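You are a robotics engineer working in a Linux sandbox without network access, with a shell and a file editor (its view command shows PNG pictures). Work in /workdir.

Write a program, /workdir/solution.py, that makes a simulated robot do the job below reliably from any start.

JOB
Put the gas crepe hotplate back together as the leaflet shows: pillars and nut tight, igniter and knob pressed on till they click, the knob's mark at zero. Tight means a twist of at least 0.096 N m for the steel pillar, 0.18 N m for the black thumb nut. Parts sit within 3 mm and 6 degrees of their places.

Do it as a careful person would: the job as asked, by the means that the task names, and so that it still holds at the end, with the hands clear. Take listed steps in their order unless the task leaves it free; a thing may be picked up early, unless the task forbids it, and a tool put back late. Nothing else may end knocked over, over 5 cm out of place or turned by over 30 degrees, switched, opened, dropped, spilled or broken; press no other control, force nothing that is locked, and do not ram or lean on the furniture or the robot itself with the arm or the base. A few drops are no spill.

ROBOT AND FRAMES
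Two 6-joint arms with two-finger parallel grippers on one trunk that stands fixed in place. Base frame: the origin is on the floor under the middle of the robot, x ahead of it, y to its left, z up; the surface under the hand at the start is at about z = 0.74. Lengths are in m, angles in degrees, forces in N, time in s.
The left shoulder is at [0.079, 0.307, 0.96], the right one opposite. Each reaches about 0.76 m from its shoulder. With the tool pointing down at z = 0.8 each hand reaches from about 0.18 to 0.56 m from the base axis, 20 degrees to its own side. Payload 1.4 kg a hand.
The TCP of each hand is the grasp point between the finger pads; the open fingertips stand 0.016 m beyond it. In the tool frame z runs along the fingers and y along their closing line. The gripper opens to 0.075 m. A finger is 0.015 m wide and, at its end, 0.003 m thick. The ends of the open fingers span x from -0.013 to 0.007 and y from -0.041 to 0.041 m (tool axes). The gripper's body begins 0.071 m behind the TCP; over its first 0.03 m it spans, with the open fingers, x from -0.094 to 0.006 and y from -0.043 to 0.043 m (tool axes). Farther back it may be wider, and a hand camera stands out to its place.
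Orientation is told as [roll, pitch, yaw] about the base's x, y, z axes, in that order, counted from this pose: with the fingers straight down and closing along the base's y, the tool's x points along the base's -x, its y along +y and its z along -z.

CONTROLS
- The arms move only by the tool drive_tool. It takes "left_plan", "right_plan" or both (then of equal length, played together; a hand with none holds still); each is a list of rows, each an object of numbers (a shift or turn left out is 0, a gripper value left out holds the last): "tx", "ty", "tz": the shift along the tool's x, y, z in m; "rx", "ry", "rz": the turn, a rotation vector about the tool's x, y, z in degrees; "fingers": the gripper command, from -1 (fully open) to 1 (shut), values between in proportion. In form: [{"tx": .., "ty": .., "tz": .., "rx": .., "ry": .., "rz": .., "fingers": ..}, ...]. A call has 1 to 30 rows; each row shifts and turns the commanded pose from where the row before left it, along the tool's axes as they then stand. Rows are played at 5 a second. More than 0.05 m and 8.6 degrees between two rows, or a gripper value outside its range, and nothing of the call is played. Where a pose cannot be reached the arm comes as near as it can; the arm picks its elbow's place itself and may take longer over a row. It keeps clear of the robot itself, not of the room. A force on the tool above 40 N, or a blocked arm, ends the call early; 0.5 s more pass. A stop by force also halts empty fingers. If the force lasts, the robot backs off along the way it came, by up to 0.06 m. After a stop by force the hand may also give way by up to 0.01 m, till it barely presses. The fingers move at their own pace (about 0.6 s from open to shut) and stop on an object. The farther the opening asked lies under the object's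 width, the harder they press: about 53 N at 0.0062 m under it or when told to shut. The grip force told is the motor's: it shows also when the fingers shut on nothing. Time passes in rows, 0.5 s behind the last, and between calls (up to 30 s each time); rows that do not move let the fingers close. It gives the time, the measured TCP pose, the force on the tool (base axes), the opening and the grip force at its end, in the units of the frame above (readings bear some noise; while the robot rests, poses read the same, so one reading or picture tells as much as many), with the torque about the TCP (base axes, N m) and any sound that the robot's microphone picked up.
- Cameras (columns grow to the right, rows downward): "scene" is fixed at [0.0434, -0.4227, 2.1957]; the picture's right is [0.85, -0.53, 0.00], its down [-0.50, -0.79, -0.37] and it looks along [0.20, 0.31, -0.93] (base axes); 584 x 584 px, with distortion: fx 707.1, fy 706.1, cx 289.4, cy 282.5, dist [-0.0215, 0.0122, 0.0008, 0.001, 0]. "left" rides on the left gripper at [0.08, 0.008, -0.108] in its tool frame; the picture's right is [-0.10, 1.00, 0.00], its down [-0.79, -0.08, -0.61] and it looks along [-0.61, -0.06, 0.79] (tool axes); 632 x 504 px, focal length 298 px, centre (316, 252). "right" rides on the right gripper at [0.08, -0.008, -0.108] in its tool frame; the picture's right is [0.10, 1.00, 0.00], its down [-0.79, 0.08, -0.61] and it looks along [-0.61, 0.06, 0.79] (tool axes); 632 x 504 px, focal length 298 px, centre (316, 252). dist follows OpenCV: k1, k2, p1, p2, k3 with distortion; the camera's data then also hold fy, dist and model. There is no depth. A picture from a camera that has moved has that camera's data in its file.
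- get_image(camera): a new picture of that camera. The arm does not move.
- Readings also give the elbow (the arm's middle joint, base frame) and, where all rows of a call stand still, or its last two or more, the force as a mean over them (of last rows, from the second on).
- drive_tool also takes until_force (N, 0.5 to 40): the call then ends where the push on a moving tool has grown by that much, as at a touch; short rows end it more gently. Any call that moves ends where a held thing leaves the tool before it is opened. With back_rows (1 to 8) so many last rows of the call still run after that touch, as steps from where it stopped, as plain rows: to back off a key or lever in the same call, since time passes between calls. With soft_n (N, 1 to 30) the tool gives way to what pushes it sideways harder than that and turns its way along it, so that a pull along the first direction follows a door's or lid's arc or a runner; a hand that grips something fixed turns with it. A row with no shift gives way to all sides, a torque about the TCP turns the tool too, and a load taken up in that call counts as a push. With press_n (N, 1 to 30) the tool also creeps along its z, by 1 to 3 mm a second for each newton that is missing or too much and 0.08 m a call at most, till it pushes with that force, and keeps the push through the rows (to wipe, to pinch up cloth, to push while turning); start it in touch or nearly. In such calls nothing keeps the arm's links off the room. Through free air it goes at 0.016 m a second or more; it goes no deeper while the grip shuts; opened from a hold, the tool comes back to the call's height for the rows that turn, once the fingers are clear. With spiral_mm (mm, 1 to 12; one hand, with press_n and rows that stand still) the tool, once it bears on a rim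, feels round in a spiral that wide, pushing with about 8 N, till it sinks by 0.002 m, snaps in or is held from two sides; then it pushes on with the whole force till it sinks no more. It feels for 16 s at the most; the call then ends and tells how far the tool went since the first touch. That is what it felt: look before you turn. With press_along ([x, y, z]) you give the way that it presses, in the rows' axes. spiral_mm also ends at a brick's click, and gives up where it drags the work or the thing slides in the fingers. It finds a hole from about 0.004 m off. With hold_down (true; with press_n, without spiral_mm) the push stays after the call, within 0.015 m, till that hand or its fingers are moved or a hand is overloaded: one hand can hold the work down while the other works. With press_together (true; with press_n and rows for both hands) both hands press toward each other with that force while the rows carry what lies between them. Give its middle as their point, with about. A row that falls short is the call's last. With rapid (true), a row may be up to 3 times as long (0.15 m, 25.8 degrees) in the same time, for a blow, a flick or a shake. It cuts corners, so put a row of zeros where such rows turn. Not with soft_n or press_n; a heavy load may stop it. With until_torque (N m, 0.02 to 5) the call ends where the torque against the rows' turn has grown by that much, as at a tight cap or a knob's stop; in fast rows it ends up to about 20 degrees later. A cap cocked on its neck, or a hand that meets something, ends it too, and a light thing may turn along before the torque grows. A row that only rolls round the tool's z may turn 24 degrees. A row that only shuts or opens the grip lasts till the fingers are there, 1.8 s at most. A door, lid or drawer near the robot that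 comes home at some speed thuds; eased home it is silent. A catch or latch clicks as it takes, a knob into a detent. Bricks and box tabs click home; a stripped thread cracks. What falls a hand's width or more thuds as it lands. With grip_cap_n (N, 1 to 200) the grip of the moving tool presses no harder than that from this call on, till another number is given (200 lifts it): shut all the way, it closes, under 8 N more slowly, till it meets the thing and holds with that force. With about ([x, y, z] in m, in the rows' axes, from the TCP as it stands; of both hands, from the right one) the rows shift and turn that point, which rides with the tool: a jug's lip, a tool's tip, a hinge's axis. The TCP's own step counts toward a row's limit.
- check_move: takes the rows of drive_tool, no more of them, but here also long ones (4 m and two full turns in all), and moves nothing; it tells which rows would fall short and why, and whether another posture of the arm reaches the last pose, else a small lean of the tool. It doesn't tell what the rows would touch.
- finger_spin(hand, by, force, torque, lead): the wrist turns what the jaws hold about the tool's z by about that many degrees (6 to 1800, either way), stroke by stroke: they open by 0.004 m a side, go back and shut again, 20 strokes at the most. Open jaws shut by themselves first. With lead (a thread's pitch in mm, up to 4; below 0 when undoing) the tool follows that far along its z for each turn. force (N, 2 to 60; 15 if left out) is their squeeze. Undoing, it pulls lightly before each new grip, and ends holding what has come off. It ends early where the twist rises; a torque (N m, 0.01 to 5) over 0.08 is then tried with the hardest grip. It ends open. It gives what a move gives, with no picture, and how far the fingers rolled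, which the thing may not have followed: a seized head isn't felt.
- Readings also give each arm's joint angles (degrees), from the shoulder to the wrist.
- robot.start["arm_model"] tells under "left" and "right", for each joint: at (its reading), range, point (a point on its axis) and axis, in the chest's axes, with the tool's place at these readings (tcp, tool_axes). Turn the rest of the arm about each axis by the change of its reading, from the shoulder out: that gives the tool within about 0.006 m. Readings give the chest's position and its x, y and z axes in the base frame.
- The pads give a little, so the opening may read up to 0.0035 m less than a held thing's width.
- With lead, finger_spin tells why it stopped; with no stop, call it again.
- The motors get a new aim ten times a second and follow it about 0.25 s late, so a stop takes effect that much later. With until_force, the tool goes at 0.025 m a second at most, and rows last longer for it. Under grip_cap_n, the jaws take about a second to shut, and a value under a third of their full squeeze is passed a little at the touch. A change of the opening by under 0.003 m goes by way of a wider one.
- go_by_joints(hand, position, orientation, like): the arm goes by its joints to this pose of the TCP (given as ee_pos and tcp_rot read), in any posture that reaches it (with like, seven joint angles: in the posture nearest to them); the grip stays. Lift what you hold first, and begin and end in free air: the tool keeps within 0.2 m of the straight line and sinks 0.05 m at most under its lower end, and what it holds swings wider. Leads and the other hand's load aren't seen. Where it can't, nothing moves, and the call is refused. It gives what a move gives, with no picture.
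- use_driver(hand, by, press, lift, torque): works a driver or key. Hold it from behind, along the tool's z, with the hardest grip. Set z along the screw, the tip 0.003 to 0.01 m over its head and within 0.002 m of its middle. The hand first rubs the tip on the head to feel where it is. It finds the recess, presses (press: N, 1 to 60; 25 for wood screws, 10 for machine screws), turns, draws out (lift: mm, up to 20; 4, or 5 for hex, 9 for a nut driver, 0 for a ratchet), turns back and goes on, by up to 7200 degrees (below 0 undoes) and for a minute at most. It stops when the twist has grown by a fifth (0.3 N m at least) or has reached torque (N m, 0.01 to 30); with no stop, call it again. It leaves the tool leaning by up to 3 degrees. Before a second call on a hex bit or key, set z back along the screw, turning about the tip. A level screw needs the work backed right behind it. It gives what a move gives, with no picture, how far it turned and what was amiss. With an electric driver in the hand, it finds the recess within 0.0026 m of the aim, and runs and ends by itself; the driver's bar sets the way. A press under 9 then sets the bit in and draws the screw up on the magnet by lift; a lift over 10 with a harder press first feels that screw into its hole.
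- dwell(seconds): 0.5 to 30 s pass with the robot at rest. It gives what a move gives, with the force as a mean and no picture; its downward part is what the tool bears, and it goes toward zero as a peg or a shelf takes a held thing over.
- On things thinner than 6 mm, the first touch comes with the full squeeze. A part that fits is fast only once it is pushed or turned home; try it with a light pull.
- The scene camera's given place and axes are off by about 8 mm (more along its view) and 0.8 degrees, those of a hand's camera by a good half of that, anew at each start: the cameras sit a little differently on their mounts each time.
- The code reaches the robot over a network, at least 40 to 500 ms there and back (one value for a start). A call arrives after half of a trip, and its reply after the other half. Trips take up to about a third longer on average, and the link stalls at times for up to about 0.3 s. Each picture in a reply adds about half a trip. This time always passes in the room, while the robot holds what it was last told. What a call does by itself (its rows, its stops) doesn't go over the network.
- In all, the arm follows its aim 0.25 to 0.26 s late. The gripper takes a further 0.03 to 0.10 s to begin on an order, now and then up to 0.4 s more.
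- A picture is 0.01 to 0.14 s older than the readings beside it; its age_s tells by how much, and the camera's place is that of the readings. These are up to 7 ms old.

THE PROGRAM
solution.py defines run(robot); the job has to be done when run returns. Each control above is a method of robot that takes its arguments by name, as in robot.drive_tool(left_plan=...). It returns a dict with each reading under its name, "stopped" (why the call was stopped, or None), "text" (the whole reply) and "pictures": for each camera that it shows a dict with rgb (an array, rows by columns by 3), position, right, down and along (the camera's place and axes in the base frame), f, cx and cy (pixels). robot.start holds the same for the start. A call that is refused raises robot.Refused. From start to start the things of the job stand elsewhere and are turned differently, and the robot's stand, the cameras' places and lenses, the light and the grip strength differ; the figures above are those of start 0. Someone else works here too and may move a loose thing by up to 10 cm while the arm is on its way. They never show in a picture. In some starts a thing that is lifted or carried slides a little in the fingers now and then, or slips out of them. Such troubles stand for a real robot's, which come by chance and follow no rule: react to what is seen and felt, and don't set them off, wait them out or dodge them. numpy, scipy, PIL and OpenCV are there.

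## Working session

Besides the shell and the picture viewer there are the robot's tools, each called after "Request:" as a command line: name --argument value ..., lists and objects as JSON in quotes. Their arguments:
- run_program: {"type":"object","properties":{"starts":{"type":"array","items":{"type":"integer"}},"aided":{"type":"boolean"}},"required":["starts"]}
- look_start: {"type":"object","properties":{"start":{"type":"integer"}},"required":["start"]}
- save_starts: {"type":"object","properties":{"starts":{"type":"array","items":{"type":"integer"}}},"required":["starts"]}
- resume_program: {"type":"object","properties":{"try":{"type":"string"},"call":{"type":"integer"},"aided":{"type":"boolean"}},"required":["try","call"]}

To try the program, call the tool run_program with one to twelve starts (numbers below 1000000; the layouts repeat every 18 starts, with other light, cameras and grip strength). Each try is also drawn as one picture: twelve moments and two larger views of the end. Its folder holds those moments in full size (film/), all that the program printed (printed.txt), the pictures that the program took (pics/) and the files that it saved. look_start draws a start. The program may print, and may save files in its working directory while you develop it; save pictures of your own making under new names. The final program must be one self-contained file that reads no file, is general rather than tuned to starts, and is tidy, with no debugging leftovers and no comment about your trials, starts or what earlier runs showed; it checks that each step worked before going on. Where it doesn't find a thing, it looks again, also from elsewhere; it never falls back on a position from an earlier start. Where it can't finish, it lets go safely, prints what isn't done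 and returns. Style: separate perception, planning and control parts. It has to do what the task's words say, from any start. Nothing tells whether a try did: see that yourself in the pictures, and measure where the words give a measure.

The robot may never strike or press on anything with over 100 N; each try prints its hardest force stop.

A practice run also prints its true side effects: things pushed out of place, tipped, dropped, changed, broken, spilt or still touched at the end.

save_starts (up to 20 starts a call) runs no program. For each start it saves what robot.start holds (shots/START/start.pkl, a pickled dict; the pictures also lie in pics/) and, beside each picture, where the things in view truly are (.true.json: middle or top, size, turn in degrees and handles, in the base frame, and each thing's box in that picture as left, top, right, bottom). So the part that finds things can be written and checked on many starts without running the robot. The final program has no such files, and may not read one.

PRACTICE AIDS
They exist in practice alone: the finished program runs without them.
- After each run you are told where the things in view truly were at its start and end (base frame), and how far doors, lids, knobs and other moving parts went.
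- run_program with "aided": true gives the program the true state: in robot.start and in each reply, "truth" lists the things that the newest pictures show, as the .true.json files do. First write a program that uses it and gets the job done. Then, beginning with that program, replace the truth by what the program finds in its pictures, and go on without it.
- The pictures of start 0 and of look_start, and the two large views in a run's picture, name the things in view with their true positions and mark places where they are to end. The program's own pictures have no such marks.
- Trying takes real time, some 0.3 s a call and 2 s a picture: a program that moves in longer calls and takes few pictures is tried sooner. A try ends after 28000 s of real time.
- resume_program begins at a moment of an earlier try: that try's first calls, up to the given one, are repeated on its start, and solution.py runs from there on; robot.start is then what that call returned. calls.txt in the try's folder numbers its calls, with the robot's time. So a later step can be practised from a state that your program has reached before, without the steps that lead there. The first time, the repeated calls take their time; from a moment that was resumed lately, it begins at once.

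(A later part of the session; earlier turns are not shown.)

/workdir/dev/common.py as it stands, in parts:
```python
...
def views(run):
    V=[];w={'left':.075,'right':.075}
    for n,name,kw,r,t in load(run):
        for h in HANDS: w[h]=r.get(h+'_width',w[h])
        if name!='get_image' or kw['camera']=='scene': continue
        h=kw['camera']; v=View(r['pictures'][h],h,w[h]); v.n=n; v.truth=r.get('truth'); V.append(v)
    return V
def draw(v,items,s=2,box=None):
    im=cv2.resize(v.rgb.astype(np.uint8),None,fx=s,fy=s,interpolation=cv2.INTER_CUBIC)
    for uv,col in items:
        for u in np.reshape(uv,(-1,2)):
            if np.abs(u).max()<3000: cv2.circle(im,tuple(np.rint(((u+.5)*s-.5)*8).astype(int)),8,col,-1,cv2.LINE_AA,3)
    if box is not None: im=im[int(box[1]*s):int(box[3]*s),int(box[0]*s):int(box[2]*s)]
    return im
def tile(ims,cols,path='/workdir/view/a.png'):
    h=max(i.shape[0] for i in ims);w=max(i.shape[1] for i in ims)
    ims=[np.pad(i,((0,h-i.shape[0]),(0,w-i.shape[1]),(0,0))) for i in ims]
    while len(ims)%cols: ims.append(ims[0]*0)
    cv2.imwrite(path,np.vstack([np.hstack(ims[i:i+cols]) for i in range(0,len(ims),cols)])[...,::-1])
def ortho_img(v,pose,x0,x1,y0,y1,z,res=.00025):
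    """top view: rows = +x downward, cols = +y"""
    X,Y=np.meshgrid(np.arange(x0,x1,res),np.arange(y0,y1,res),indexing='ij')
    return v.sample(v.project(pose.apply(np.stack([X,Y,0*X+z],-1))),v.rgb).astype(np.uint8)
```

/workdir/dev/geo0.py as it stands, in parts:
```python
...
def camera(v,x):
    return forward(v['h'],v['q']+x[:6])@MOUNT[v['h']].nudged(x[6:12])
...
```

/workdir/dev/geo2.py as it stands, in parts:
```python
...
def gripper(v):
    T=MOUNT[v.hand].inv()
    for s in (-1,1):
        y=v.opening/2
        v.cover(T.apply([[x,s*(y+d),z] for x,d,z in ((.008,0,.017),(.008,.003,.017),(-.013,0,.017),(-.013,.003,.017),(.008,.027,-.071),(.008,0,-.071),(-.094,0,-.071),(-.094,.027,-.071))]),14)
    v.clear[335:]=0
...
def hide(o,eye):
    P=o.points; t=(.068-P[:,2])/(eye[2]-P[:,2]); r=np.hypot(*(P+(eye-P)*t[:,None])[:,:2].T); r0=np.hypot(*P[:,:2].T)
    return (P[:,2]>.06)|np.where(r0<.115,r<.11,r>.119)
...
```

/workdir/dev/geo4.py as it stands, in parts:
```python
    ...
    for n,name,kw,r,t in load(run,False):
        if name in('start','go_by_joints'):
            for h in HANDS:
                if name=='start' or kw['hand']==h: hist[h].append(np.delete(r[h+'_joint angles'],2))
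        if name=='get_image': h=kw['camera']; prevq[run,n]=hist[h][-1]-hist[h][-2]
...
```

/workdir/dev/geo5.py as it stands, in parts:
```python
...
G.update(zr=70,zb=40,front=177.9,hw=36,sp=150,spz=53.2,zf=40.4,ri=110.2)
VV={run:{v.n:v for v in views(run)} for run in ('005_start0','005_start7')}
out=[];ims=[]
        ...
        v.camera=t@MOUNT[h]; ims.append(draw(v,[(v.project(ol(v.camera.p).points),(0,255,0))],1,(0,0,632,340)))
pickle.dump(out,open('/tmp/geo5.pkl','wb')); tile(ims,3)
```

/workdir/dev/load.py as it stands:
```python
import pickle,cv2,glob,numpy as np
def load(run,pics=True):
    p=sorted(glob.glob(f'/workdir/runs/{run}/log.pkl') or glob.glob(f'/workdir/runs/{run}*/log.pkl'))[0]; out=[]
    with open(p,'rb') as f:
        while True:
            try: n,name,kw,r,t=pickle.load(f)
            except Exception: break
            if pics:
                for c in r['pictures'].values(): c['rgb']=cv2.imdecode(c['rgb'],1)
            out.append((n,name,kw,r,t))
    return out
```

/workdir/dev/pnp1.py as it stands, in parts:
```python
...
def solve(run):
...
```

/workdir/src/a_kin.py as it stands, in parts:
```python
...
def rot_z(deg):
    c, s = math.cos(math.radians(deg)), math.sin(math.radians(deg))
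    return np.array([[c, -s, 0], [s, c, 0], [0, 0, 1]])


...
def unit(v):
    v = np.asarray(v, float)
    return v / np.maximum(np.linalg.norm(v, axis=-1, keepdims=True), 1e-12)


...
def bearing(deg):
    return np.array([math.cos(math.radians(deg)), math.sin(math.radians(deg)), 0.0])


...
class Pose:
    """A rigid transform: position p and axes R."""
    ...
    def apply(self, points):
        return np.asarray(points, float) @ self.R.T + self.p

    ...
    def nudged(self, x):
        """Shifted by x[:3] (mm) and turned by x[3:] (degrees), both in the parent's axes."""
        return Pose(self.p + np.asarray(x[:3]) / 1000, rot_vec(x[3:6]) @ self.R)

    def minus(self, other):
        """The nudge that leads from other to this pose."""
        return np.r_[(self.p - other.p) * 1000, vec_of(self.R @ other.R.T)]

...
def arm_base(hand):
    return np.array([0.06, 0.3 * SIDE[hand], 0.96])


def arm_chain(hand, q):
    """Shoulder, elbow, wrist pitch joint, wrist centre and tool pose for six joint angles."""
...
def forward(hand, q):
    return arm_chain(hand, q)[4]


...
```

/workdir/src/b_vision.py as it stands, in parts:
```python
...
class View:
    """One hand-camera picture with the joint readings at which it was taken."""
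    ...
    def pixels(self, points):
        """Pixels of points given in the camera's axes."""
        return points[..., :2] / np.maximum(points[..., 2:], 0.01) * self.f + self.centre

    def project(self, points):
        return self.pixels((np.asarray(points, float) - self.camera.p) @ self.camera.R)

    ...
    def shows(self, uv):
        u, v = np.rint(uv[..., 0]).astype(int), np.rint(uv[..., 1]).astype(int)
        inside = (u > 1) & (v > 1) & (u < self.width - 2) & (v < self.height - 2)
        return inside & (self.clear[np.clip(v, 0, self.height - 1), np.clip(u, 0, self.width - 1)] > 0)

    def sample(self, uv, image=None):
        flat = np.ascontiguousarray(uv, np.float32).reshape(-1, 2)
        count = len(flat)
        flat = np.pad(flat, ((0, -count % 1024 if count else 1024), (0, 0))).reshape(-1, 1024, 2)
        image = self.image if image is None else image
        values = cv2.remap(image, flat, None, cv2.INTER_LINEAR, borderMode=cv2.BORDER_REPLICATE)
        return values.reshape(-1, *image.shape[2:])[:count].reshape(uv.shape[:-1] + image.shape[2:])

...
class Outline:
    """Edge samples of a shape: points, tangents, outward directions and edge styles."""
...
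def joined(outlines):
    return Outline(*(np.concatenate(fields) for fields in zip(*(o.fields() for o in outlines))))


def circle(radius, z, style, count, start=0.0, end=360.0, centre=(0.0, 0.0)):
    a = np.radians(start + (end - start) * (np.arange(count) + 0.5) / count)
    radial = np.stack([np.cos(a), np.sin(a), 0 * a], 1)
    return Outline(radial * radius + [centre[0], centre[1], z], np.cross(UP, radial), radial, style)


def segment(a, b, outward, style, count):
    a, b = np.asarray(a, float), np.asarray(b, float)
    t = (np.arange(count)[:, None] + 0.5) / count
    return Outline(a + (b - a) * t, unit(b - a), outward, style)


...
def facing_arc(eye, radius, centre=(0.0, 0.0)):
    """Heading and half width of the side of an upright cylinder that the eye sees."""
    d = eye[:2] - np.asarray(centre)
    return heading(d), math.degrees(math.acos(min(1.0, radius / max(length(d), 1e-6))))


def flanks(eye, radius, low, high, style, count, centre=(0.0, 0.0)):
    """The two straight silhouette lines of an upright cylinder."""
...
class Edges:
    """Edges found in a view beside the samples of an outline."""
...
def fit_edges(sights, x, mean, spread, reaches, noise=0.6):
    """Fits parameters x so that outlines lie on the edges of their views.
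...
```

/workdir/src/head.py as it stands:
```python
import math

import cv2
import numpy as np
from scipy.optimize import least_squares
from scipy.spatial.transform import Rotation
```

View /workdir/view/a.png

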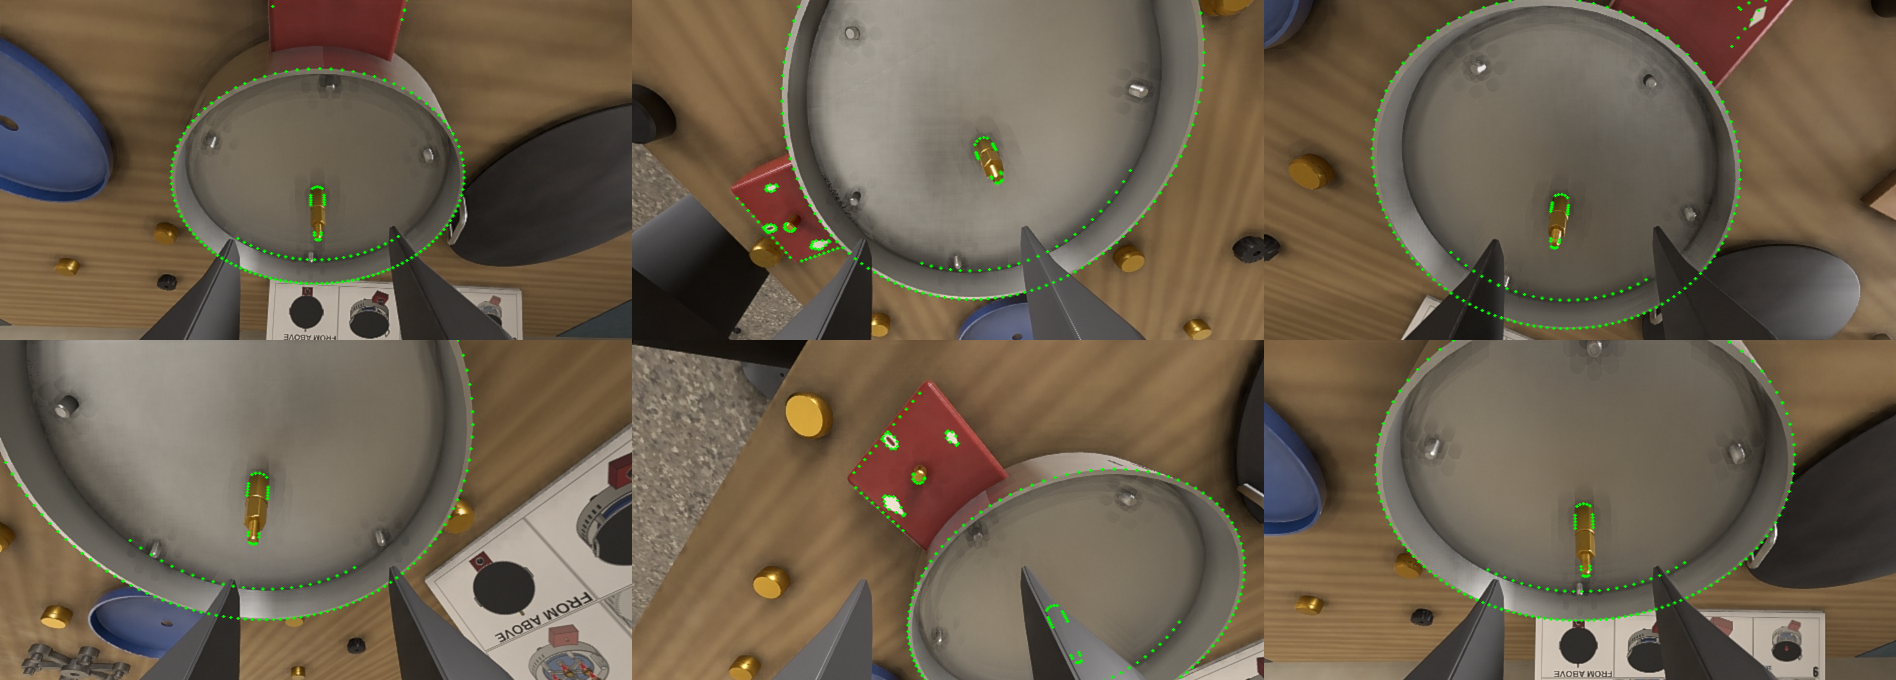

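```bash
cd /workdir/dev && cat > geo6.py <<'EOF'
from common import *
import pickle
np.set_printoptions(precision=2,suppress=True,linewidth=170)
D=[d for d in pickle.load(open('/tmp/geo5.pkl','rb')) if not(d[0][-1]=='7' and d[1]==15)]
prevq={}
for run in ('005_start0','005_start7'):
    hist={h:[] for h in HANDS}
    for n,name,kw,r,t in load(run,False):
        if name in('start','go_by_joints'):
            for h in HANDS:
                if name=='start' or kw['hand']==h: hist[h].append(np.delete(r[h+'_joint angles'],2))
        if name=='get_image': h=kw['camera']; prevq[run,n]=hist[h][-1]-hist[h][-2]
groups=sorted({(d[0],d[2]) for d in D})
B0={'005_start0':Pose([.431,.068,.74],rot_z(-2)),'005_start7':Pose([.448,.075,.74],rot_z(0))}
NP=24
W=[np.linalg.cholesky(np.linalg.inv(np.linalg.inv(d[6]+np.eye(6)*1e-4)+np.diag([.3,.3,.3,.1,.1,.1])**2)).T for d in D]
def lever(h,q):
    sh,el,kn,wr,t=arm_chain(h,q); c=(wr+t.p)/2; a=unit((sh-arm_base(h)))
    return np.array([0,(c-sh)@a-.35,(c-el)@a-.25,(c-kn)@a,0,0])
for mode in ('','play','sag','scale','play sag','play sag scale'):
  def res(X,show=False):
    r=[];dd=[]
    for (run,n,h,q,p,R,I),w in zip(D,W):
        x=X[groups.index((run,h))*NP:][:NP]; b=X[NP*4+3*(run[-1]=='7'):][:3]
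        B=B0[run].nudged([b[0],b[1],0,0,0,b[2]])
        qq=q+x[:6]+('play' in mode)*x[12:18]*np.tanh(prevq[run,n]/1.)+('sag' in mode)*X[-6:]*lever(h,q)*10+('scale' in mode)*x[18:24]*np.radians(q-[30,25,80,70,90,30])
        d=(B.inv()@forward(h,qq)@MOUNT[h].nudged(x[6:12])@MOUNT[h].inv()).minus(Pose(p,R)); r.append(w@d); dd.append(d)
        if show: print(run[-1],h,n,d,prevq[run,n].round())
    return np.r_[np.ravel(r),X*np.r_[np.tile([.3]*6+[.2]*3+[2]*3+[2]*6+[1]*6,4),[.1]*6,[1]*6]]
  o=least_squares(res,np.zeros(NP*4+12)); X=o.x
  print('==',mode,'chi',np.sqrt(np.mean(o.fun[:len(D)*6]**2)),X[-12:])
  if mode in('play','play sag scale',''):
    for i,gr in enumerate(groups): print(gr[1][0],X[i*NP:(i+1)*NP][:12 if not mode else 18 if mode=='play' else 24].round(2))
  if mode=='play sag': res(X,True)
EOF
python3 geo6.py
```

```text
==  chi 1.2346274249200229 [ 1.8   0.15 -0.19  4.43 -8.22 -1.19  0.    0.    0.    0.    0.    0.  ]
l [-0.53  0.02  0.36 -1.25 -0.92 -2.46  4.65  0.84 -4.98  0.14  0.28  0.04]
r [ 0.71  0.17  0.15 -1.37  1.83  0.03 -4.01 -0.6  -0.61  0.26  0.27  0.02]
l [ 1.41  0.11 -0.11 -2.18  1.29  2.46  4.1   2.39  3.04 -0.22  0.59 -0.1 ]
r [-0.84 -0.05  0.87  0.14  1.93  1.04 -6.86  2.93 12.03 -0.42 -0.26 -0.03]
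== play chi 1.0416921487765227 [ 4.28  1.19 -0.08  5.74 -7.08 -1.06  0.    0.    0.    0.    0.    0.  ]
l [-0.85  0.3  -0.13 -1.06 -0.9  -2.67  4.66  0.79 -4.59  0.24  0.27  0.05 -0.06 -0.01  0.01 -0.09  0.03 -0.06]
r [ 0.53  0.61 -0.17 -1.67  1.98 -0.18 -4.99 -0.21 -2.09  0.04  0.56  0.01  0.09 -0.15 -0.08  0.07  0.24  0.07]
l [ 1.2   0.21 -0.26 -2.13  1.31  2.38  4.08  2.39  3.14 -0.16  0.58 -0.1  -0.05 -0.04 -0.03 -0.05 -0.02  0.02]
r [-0.88  0.49  0.33 -0.02  1.93  0.87 -6.79  2.91 10.18 -0.44 -0.07 -0.03 -0.01 -0.1  -0.08 -0.07  0.15 -0.01]
== sag chi 1.1530348343980747 [ 1.23  0.04 -0.18  3.76 -8.34 -1.19  0.    0.13 -0.15  0.52  0.    0.  ]
== scale chi 1.0814107851014954 [ 4.24  3.82  0.23  5.13 -4.16 -0.82  0.    0.    0.    0.    0.    0.  ]
== play sag chi 1.008318043419724 [ 2.97  1.55 -0.08  4.36 -6.74 -1.06  0.    0.15 -0.11  0.28  0.    0.  ]
0 left 3 [ 0.92  1.32  0.16 -0.11  0.1  -0.09] [ 56.  14. -10. -13.  -1.  22.]
0 left 6 [ 0.03 -0.43  0.09 -0.04 -0.06  0.23] [ 4.  2.  5. -8. 10. 43.]
0 left 9 [ 0.1  -0.06 -0.13  0.07  0.11 -0.1 ] [ -8.   0.   0.  -0. -20. -86.]
0 left 12 [-0.17  0.05  0.59 -0.18 -0.15 -0.09] [ 10.  15. -15.  10.  10. -25.]
0 left 15 [-0.02  0.2  -0.78 -0.09 -0.1   0.15] [-12.   1.  -2.   1.   0. 132.]
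0 left 18 [-0.46 -1.05  0.06  0.05  0.09  0.03] [  5. -35.  54. -54.   0. -64.]
0 left 21 [-0.13 -0.07 -0.59 -0.29 -0.11 -0.41] [ -5.  36. -56.  41.  -7. -30.]
0 left 24 [ 0.21  0.87  0.74 -0.12  0.15 -0.16] [15. -3.  8. 13.  7. 30.]
0 left 27 [-0.21  1.38  0.19  0.07  0.04 -1.99] [ -7.  -9.  12. -24.  12.  37.]
0 right 47 [ 0.95 -0.59 -0.31  0.04  0.02  0.11] [ 35.  33. -41.  -2.   0. -13.]
0 right 50 [-0.64 -0.19  0.03  0.17 -0.04  0.05] [ -4.   0.   8.  -9. -10. -42.]
0 right 53 [ 0.08  0.34 -0.19  0.05 -0.05  0.03] [ 7.  0. -1.  0. 20. 84.]
0 right 56 [ 0.4  -0.12  0.1  -0.02  0.2  -0.13] [ -4. -22.  49. -50. -10. -42.]
0 right 59 [-0.61  0.01  0.24 -0.03 -0.04  0.14] [  1.  26. -46.  39.  12.  36.]
7 left 3 [-0.06 -0.59 -0.11  0.1   0.05 -0.03] [  2.   6.  -2. -14.  -0. -31.]
7 left 6 [ 0.31  0.65  0.22  0.02 -0.07 -0.18] [ 4.  2.  5. -8. 10. 43.]
7 left 9 [ 0.13  0.12 -0.06  0.09  0.08  0.08] [ -8.   0.   0.  -0. -20. -86.]
7 left 12 [-0.28 -0.12  0.19 -0.06 -0.17  0.12] [ 10.  15. -16.  11.  10. -26.]
7 left 18 [ 0.03 -0.09 -0.04  0.04  0.   -0.21] [  5. -35.  56. -56.   0. -64.]
7 left 21 [-0.59  1.34 -0.46 -0.18 -0.1   2.18] [ -5.  38. -59.  44.  -7. -30.]
7 left 24 [ 0.05  0.24  0.41 -0.02  0.12  0.14] [13. -4. 10. 13.  7. 30.]
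7 left 27 [-0.18 -1.96 -0.09  0.   -0.08  2.75] [ -6.  -9.  12. -24.  12.  37.]
7 right 47 [ 0.68 -0.55 -0.06  0.04  0.09  0.22] [ 14.  30. -41.   1.   0. -32.]
7 right 50 [-0.18 -0.08 -0.23  0.15 -0.01  0.1 ] [ -3.   0.  10. -10. -10. -42.]
7 right 53 [0.03 0.25 0.16 0.09 0.06 0.02] [ 6. -0.  0. -0. 20. 84.]
7 right 56 [-0.03  0.07  0.05 -0.01  0.15 -0.29] [ -4. -25.  54. -53. -10. -42.]
7 right 59 [-0.33  0.25  0.12 -0.06 -0.11 -0.89] [  1.  28. -52.  42.  12.  36.]
== play sag scale chi 0.8022747149607125 [ 3.82  5.76  0.48  4.66 -2.38 -0.55 -0.    0.05 -0.19  1.04  0.    0.  ]
l [-1.36 -0.49  0.49 -0.88 -0.92 -2.75  4.89  0.81 -2.65  0.19  0.3   0.05 -0.07  0.01  0.04 -0.03  0.06  0.12  0.67  0.51  0.16  0.59 -0.26 -0.32]
r [ 0.82  0.98 -0.93 -1.24  2.05 -0.31 -5.88 -0.5  -1.93 -0.06  0.64  0.01  0.12 -0.15 -0.08  0.11  0.32  0.09  0.38  0.73  1.    1.35 -0.3   0.03]
l [ 0.78 -0.74  0.47 -1.91  1.27  2.61  4.46  2.31  5.62 -0.27  0.56 -0.1  -0.04 -0.02 -0.    0.02 -0.06 -0.03  0.35  0.56  0.08  0.45 -0.03  0.2 ]
r [-0.36  1.05 -0.3   0.07  1.93  0.74 -7.59  2.75  8.71 -0.44 -0.06 -0.03  0.   -0.14 -0.13 -0.13  0.21  0.05 -0.29  0.35  0.6   1.13 -0.49 -0.15]
```

```bash
cd /workdir/dev && cat > fing.py <<'EOF'
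from common import *
V=views('005_start0'); mo=[-4.5,-.4,-1.5,.2,.4,0]
M=MOUNT['right'].nudged(mo)
ims=[]
for v in (V[24],V[27]):
    v.camera=M; print(v.opening)
    for s in (-1,1):
        X,Z=np.meshgrid(np.arange(.02,-.10,-.0003),np.arange(-.08,.025,.0003))
        im=v.sample(v.project(np.stack([X,0*X+s*v.opening/2,Z],-1)),v.rgb); im=np.clip(im*1.6,0,255).astype(np.uint8)
        im[(np.abs((X+.5)%.01)<.0003)|(np.abs((Z+.5)%.01)<.0003)]=(0,90,255); im[(np.abs(X)<.0002)|(np.abs(Z)<.0002)]=(255,0,0)
        if v is V[24]: ims.append(im)
    Y,Z=np.meshgrid(np.arange(-.075,.075,.0003),np.arange(-.08,.025,.0003))
    im=v.sample(v.project(np.stack([0*Y+.006,Y,Z],-1)),v.rgb); im=np.clip(im*1.6,0,255).astype(np.uint8)
    im[(np.abs((Y+.5)%.01)<.0003)|(np.abs((Z+.5)%.01)<.0003)]=(0,90,255); im[(np.abs(Y)<.0002)|(np.abs(Z)<.0002)]=(255,0,0); ims.append(im)
import pickle
for s,box in ((2,(0,20,240,220)),(13,(30,60,270,260))):
    im=pickle.load(open(f'../shots/{s}/start.pkl','rb'))['pictures']['scene']['rgb'][box[1]:box[3],box[0]:box[2]]
    ims.append(cv2.resize(np.clip(im*1.5,0,255).astype(np.uint8),None,fx=2,fy=2,interpolation=cv2.INTER_CUBIC))
tile(ims,3)
EOF
python3 fing.py
```

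```text
0.0751
0.0189
```

View /workdir/view/a.png

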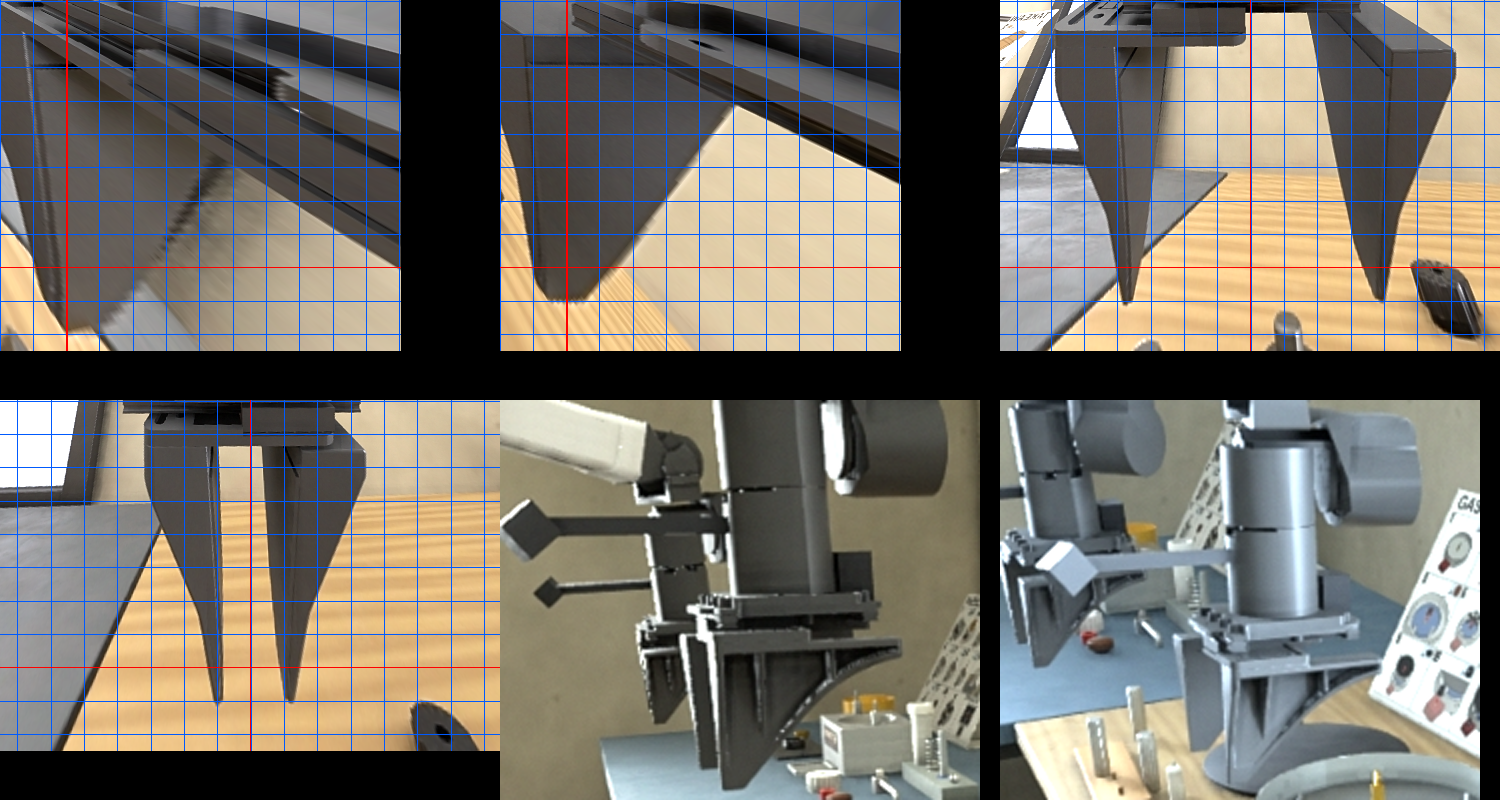

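```bash
cd /workdir/dev && cat > fing2.py <<'EOF'
from common import *
import pickle
np.set_printoptions(precision=2,suppress=True,linewidth=170)
ZS=np.array([10,0,-10,-20,-35,-50.])
T0=np.array([0.,-13,-42,12.,2.5,4,6,9,14,19]) # gap, back edge x at z=0 and z=-35, tip z, thickness at ZS
def ol(T,w):
    T=np.asarray(T)/1000; o=[]
    for s in (-1,1):
        y=s*(w/2+T[0]); xb=lambda z:T[1]+(T[2]-T[1])*z/-.035
        o.append(segment((xb(.004),y,.004),(xb(-.035),y,-.035),(0,-s,0),ANY_EDGE,14))
        P=[(.008-.057*z/1000,y+s*t,z/1000) for z,t in zip(ZS,T[4:])]
        for a,b in zip(P,P[1:]): o.append(segment(a,b,(0,s,0),ANY_EDGE,4))
        o.append(segment((.005,y+s*.0006,T[3]),(.005,y+s*.0014,T[3]),(0,0,1),ANY_EDGE,2))
    return joined(o)
G=[]
for s in range(18):
    d=pickle.load(open(f'../shots/{s}/start.pkl','rb'))
    for h in HANDS: G.append(dict(s=s,h=h,V=[View(d['pictures'][h],h,d[h+'_width'])],mean=np.zeros(6),sd=np.array([4,4,4,.45,.45,.45])))
known={(0,'left'):[4.7,.8,-4.8,.15,.28,.05],(0,'right'):[-4.7,-.4,-1.5,.15,.45,0],(7,'left'):[4.1,2.4,3.1,-.2,.59,-.1],(7,'right'):[-6.8,2.9,11,-.43,-.15,-.03]}
for g in G:
    if (g['s'],g['h']) in known:
        g['mean']=np.array(known[g['s'],g['h']]); g['sd']=np.array([1,.7,2,.2,.3,.1]); g['V']+=[v for v in views(f"005_start{g['s']}") if v.hand==g['h']][::1 if g['h']=='right' else 3]
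T=T0.copy(); rng=np.random.default_rng(0)
for it in range(4):
    H=np.eye(len(T))*1e-2; b=np.zeros(len(T))
    for g in G:
        place=lambda x:MOUNT[g['h']].nudged(x).inv()
        S=[(v,lambda e,v=v:ol(T,v.opening),place) for v in g['V']]
        if it<2:
            c=[fit_edges(S[:2],g['mean']+rng.normal(size=6)*g['sd']*(k>0),g['mean'],g['sd'],(16,10,6,4,2)) for k in range(4)]
            g['x']=max(c,key=lambda c:c[2])[0]
        g['x'],I,ag,n=fit_edges(S,g['x'],g['mean'],g['sd'],(4,3,2)); g['ag']=ag/n
        Hx=np.zeros((len(T)+6,)*2); bx=np.zeros(len(T)+6)
        for v in g['V']:
            e=Edges(v,ol(T,v.opening),place(g['x']),4 if it<2 else 2)
            f=lambda z:((v.pixels(place(z[:6]).apply(ol(z[6:],v.opening).points[e.kept]))-e.found)*e.normal).sum(1)
            z=np.r_[g['x'],T]; r=f(z); J=np.stack([(f(z+d)-r)/.01 for d in np.eye(len(z))*.01],1); w=e.weight/(1+(r/(2 if it<2 else .7))**2)**2/.36
            Hx+=J.T@(J*w[:,None]); bx+=J.T@(w*r)
        Hx[:6,:6]+=np.diag(1/g['sd']**2); bx[:6]+=(g['x']-g['mean'])/g['sd']**2
        K=Hx[6:,:6]@np.linalg.inv(Hx[:6,:6]); H+=Hx[6:,6:]-K@Hx[:6,6:]; b+=bx[6:]-K@bx[:6]
    T-=np.linalg.solve(H,b); print(T,np.sqrt(np.diag(np.linalg.inv(H))),np.mean([g['ag'] for g in G]))
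X=np.array([g['x'] for g in G]); print('mean',X.mean(0),'sd',X.std(0),'max',np.abs(X).max(0), np.array([g['ag'] for g in G]))
for g in G:
    if (g['s'],g['h']) in known: print(g['x'],g['mean'])
ims=[]
for g in (G[1],G[3],G[15]):
    v=g['V'][0]; v.camera=MOUNT[g['h']].nudged(g['x']); ims.append(draw(v,[(v.project(ol(T,v.opening).points),(0,255,0))],1.5,(100,170,530,380)))
tile(ims,3)
EOF
time python3 fing2.py
```

```text
[  0.32 -19.33 -41.57  13.26   3.07   4.65   5.96   8.84  14.32  19.56] [0.03 0.37 0.38 0.35 0.08 0.08 0.1  0.13 0.13 0.13] 0.5995234281192591
[  0.61 -20.63 -42.89  14.1    3.35   4.68   5.89   9.04  14.52  19.73] [0.03 0.22 0.22 0.22 0.07 0.05 0.06 0.09 0.09 0.1 ] 0.9077526541158494
[  0.72 -21.22 -43.68  14.7    3.42   4.71   5.93   9.19  14.56  19.73] [0.04 0.24 0.24 0.24 0.07 0.06 0.07 0.09 0.09 0.1 ] 0.9077322868254696
[  0.81 -21.63 -44.11  15.03   3.46   4.73   5.97   9.31  14.63  19.8 ] [0.04 0.24 0.24 0.24 0.07 0.06 0.07 0.09 0.09 0.1 ] 0.9071097287253589
mean [ 0.74  0.59  2.65 -0.02  0.16  0.06] sd [3.57 2.18 4.67 0.3  0.27 0.19] max [ 6.92  5.82 13.51  0.72  0.97  0.55] [0.89 0.83 0.87 0.94 0.89 0.93 0.9  0.95 0.84 0.9  0.93 0.95 0.84 0.92 0.92 0.85 0.91 0.91 0.96 0.93 0.93 0.93 0.93 0.93 0.83 0.93 0.91 0.94 0.84 0.94 0.91 0.93 0.93
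 0.94 0.88 0.9 ]
[ 6.61  0.49 -2.66 -0.13  0.52  0.17] [ 4.7   0.8  -4.8   0.15  0.28  0.05]
[-0.87 -0.88  2.02  0.65  0.25 -0.16] [-4.7  -0.4  -1.5   0.15  0.45  0.  ]
[ 5.47  1.68  5.49 -0.46  0.81  0.01] [ 4.1   2.4   3.1  -0.2   0.59 -0.1 ]
[-3.96  3.75 13.51 -0.29 -0.21  0.15] [-6.8   2.9  11.   -0.43 -0.15 -0.03]
real	0m26.758s
user	0m24.563s
sys	0m1.771s
```

View /workdir/view/a.png

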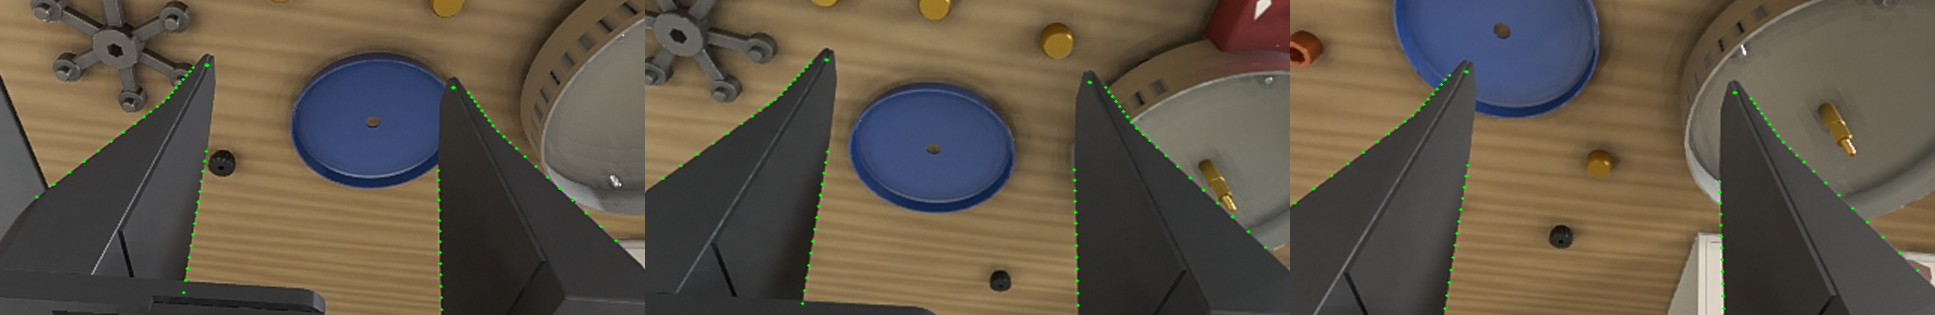

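```bash
cd /workdir/dev && sed -i 's/^T0=.*/T0=np.array([0.3,-18,-41,17.,3,4.6,6,9,14.3,19.5])/; s/(0,0,1),ANY_EDGE,2))/(0,0,1),(-1,-.5,0,1),2))/; s/for it in range(4)/for it in range(6)/; s/,1.5,(100,170,530,380))/,3,(215,180,425,300))/' fing2.py && python3 fing2.py
```

```text
[  0.59 -20.33 -42.61  20.09   3.38   4.71   5.96   9.09  14.55  19.78] [0.03 0.22 0.23 0.22 0.07 0.05 0.06 0.09 0.09 0.1 ] 0.8990780310253056
[  0.81 -21.48 -43.79  21.03   3.37   4.67   5.94   9.25  14.67  19.88] [0.03 0.21 0.21 0.19 0.06 0.05 0.06 0.08 0.08 0.09] 0.9559136668595757
[  0.9  -21.81 -44.27  21.52   3.44   4.72   5.98   9.33  14.67  19.84] [0.04 0.24 0.24 0.19 0.07 0.06 0.07 0.09 0.09 0.1 ] 0.9521319613289931
[  0.97 -22.07 -44.56  21.77   3.46   4.74   6.02   9.39  14.71  19.87] [0.04 0.23 0.24 0.19 0.07 0.06 0.07 0.09 0.09 0.1 ] 0.9498271669931861
[  1.04 -22.28 -44.8   21.92   3.47   4.74   6.03   9.43  14.74  19.9 ] [0.04 0.24 0.24 0.19 0.07 0.06 0.07 0.09 0.09 0.1 ] 0.9447097426885931
[  1.08 -22.38 -44.92  22.     3.47   4.74   6.04   9.45  14.75  19.92] [0.04 0.23 0.24 0.19 0.07 0.06 0.07 0.09 0.09 0.1 ] 0.9446757994868137
mean [ 1.13  0.66  2.74 -0.02  0.18  0.08] sd [3.58 2.19 4.7  0.31 0.28 0.16] max [ 7.32  5.49 13.7   0.77  0.94  0.41] [0.93 0.89 0.89 0.97 0.94 0.97 0.9  0.99 0.88 0.96 0.98 0.97 0.89 0.97 0.95 0.9  0.97 0.99 0.96 0.97 0.96 0.96 0.97 0.99 0.88 0.97 0.94 0.96 0.9  0.96 0.93 0.96 0.93
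 0.98 0.95 0.92]
[ 6.99  0.46 -2.64 -0.14  0.56  0.13] [ 4.7   0.8  -4.8   0.15  0.28  0.05]
[-0.52 -1.05  2.08  0.64  0.26 -0.21] [-4.7  -0.4  -1.5   0.15  0.45  0.  ]
[ 5.75  1.7   5.46 -0.5   0.91  0.01] [ 4.1   2.4   3.1  -0.2   0.59 -0.1 ]
[-3.62  3.96 13.7  -0.28 -0.19  0.26] [-6.8   2.9  11.   -0.43 -0.15 -0.03]
```

View /workdir/view/a.png

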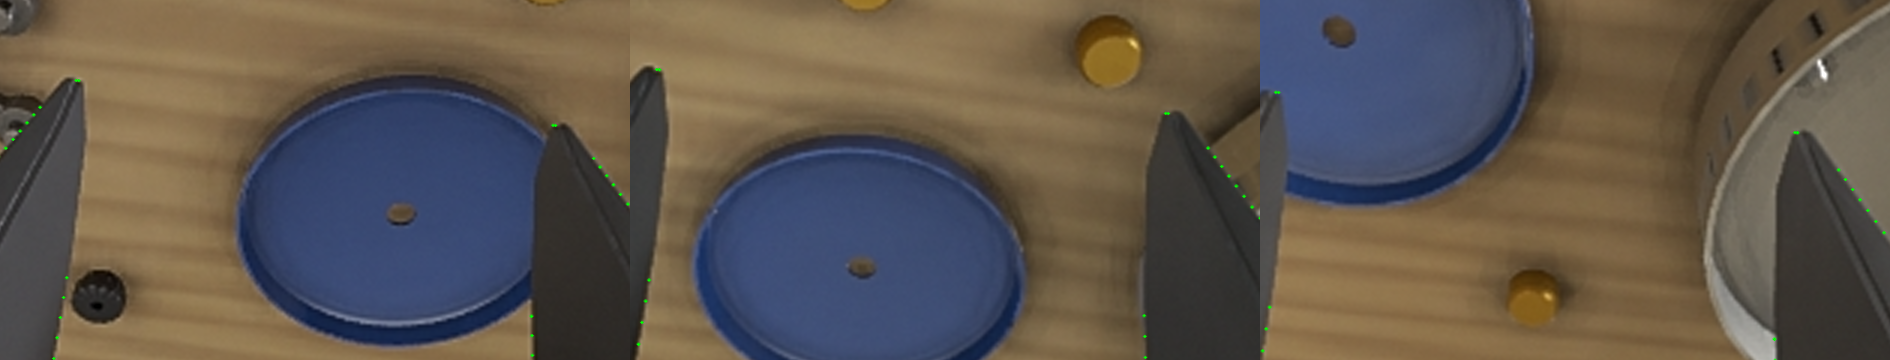

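```bash
cd /workdir/dev && cat > geo7.py <<'EOF'
from geo2 import *
D=[d for d in pickle.load(open('/tmp/geo5.pkl','rb')) if not(d[0][-1]=='7' and d[1]==15) and d[1] not in (21,27,59)]
VV={run:{v.n:v for v in views(run)} for run in ('005_start0','005_start7')}
V=[]
for run,n,h,q,p,R,I in D:
    v=VV[run][n]; gripper(v); v.camera=Pose(p,R)@MOUNT[h]; V.append(v)
ims=[]
def stack(c,z,half=.012):
    acc=[];
    for v in V:
        P=np.array([c[0],c[1],z]); eye=v.camera.p
        if not v.shows(v.project(P)) or not hide(Outline(P,UP,UP,ANY_EDGE),eye)[0]: continue
        im=ortho_img(v,Pose([c[0],c[1],0]),-half,half,-half,half,z,.0001).astype(np.float32)
        g=cv2.GaussianBlur(im.mean(2),(0,0),2); m=np.hypot(*np.gradient(g)); acc.append(m/(m.mean()+.05))
    m=np.mean(acc,0); im=np.repeat(np.clip(m/m.max()*255,0,255)[...,None],3,2).astype(np.uint8).copy()
    cv2.circle(im,(120,120),30,(255,0,0),1); cv2.circle(im,(120,120),1,(255,0,0),1);cv2.putText(im,'%.0f'%(z*1000),(5,20),0,.6,(0,255,0)); return im
for a in (0,120,240): 
    c=bearing(a)*.099; ims+=[stack(c,z) for z in (.04,.047,.05)]
ims+=[stack((-.097,0),z) for z in (.04,.049,.052)]
ims+=[stack((0,0),z) for z in (.064,.08,.083,.094)]
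tile(ims,8)
def cyl(eye,r,z0,z1):
    t,h=facing_arc(eye,r); return flanks(eye,r,z0+.001,z1-.001,ANY_EDGE,5)+circle(r,z1,ANY_EDGE,6,t+100,t+260)+circle(r,z0,ANY_EDGE,5,t-70,t+70)
for name,c in (('far',bearing(0)*.099),('left',bearing(120)*.099),('right',bearing(240)*.099),('pin',np.array([-.097,0,0]))):
  best=[]
  for r in (.002,.0025,.003,.0035,.004):
    for z1 in (.047,.048,.049,.05,.051,.052,.054):
        S=[(v,lambda e:cyl(e,r,.04,z1),lambda x,v=v:v.camera.inv()@Pose(c+np.r_[x/1000,0])) for v in V if hide(Outline(c+UP*.04,UP,UP,ANY_EDGE),v.camera.p)[0]]
        x,I,ag,n=fit_edges(S,[0,0],[0,0],[3,3],(4,2,1.5)); best.append((round(ag/n,3),r,z1,(c[:2]*1000+x).round(2).tolist()))
  print(name,sorted(best)[-2:])
EOF
python3 geo7.py
```

```text
far [(0.695, 0.002, 0.051, [96.76, 0.03]), (0.713, 0.0025, 0.051, [96.8, -0.25])]
left [(0.739, 0.003, 0.051, [-48.62, 84.01]), (0.76, 0.0025, 0.05, [-48.3, 84.42])]
right [(0.662, 0.0025, 0.049, [-48.42, -84.38]), (0.667, 0.0025, 0.05, [-48.37, -84.44])]
pin [(0.758, 0.003, 0.048, [-96.89, -0.26]), (0.772, 0.003, 0.049, [-96.91, -0.29])]
```

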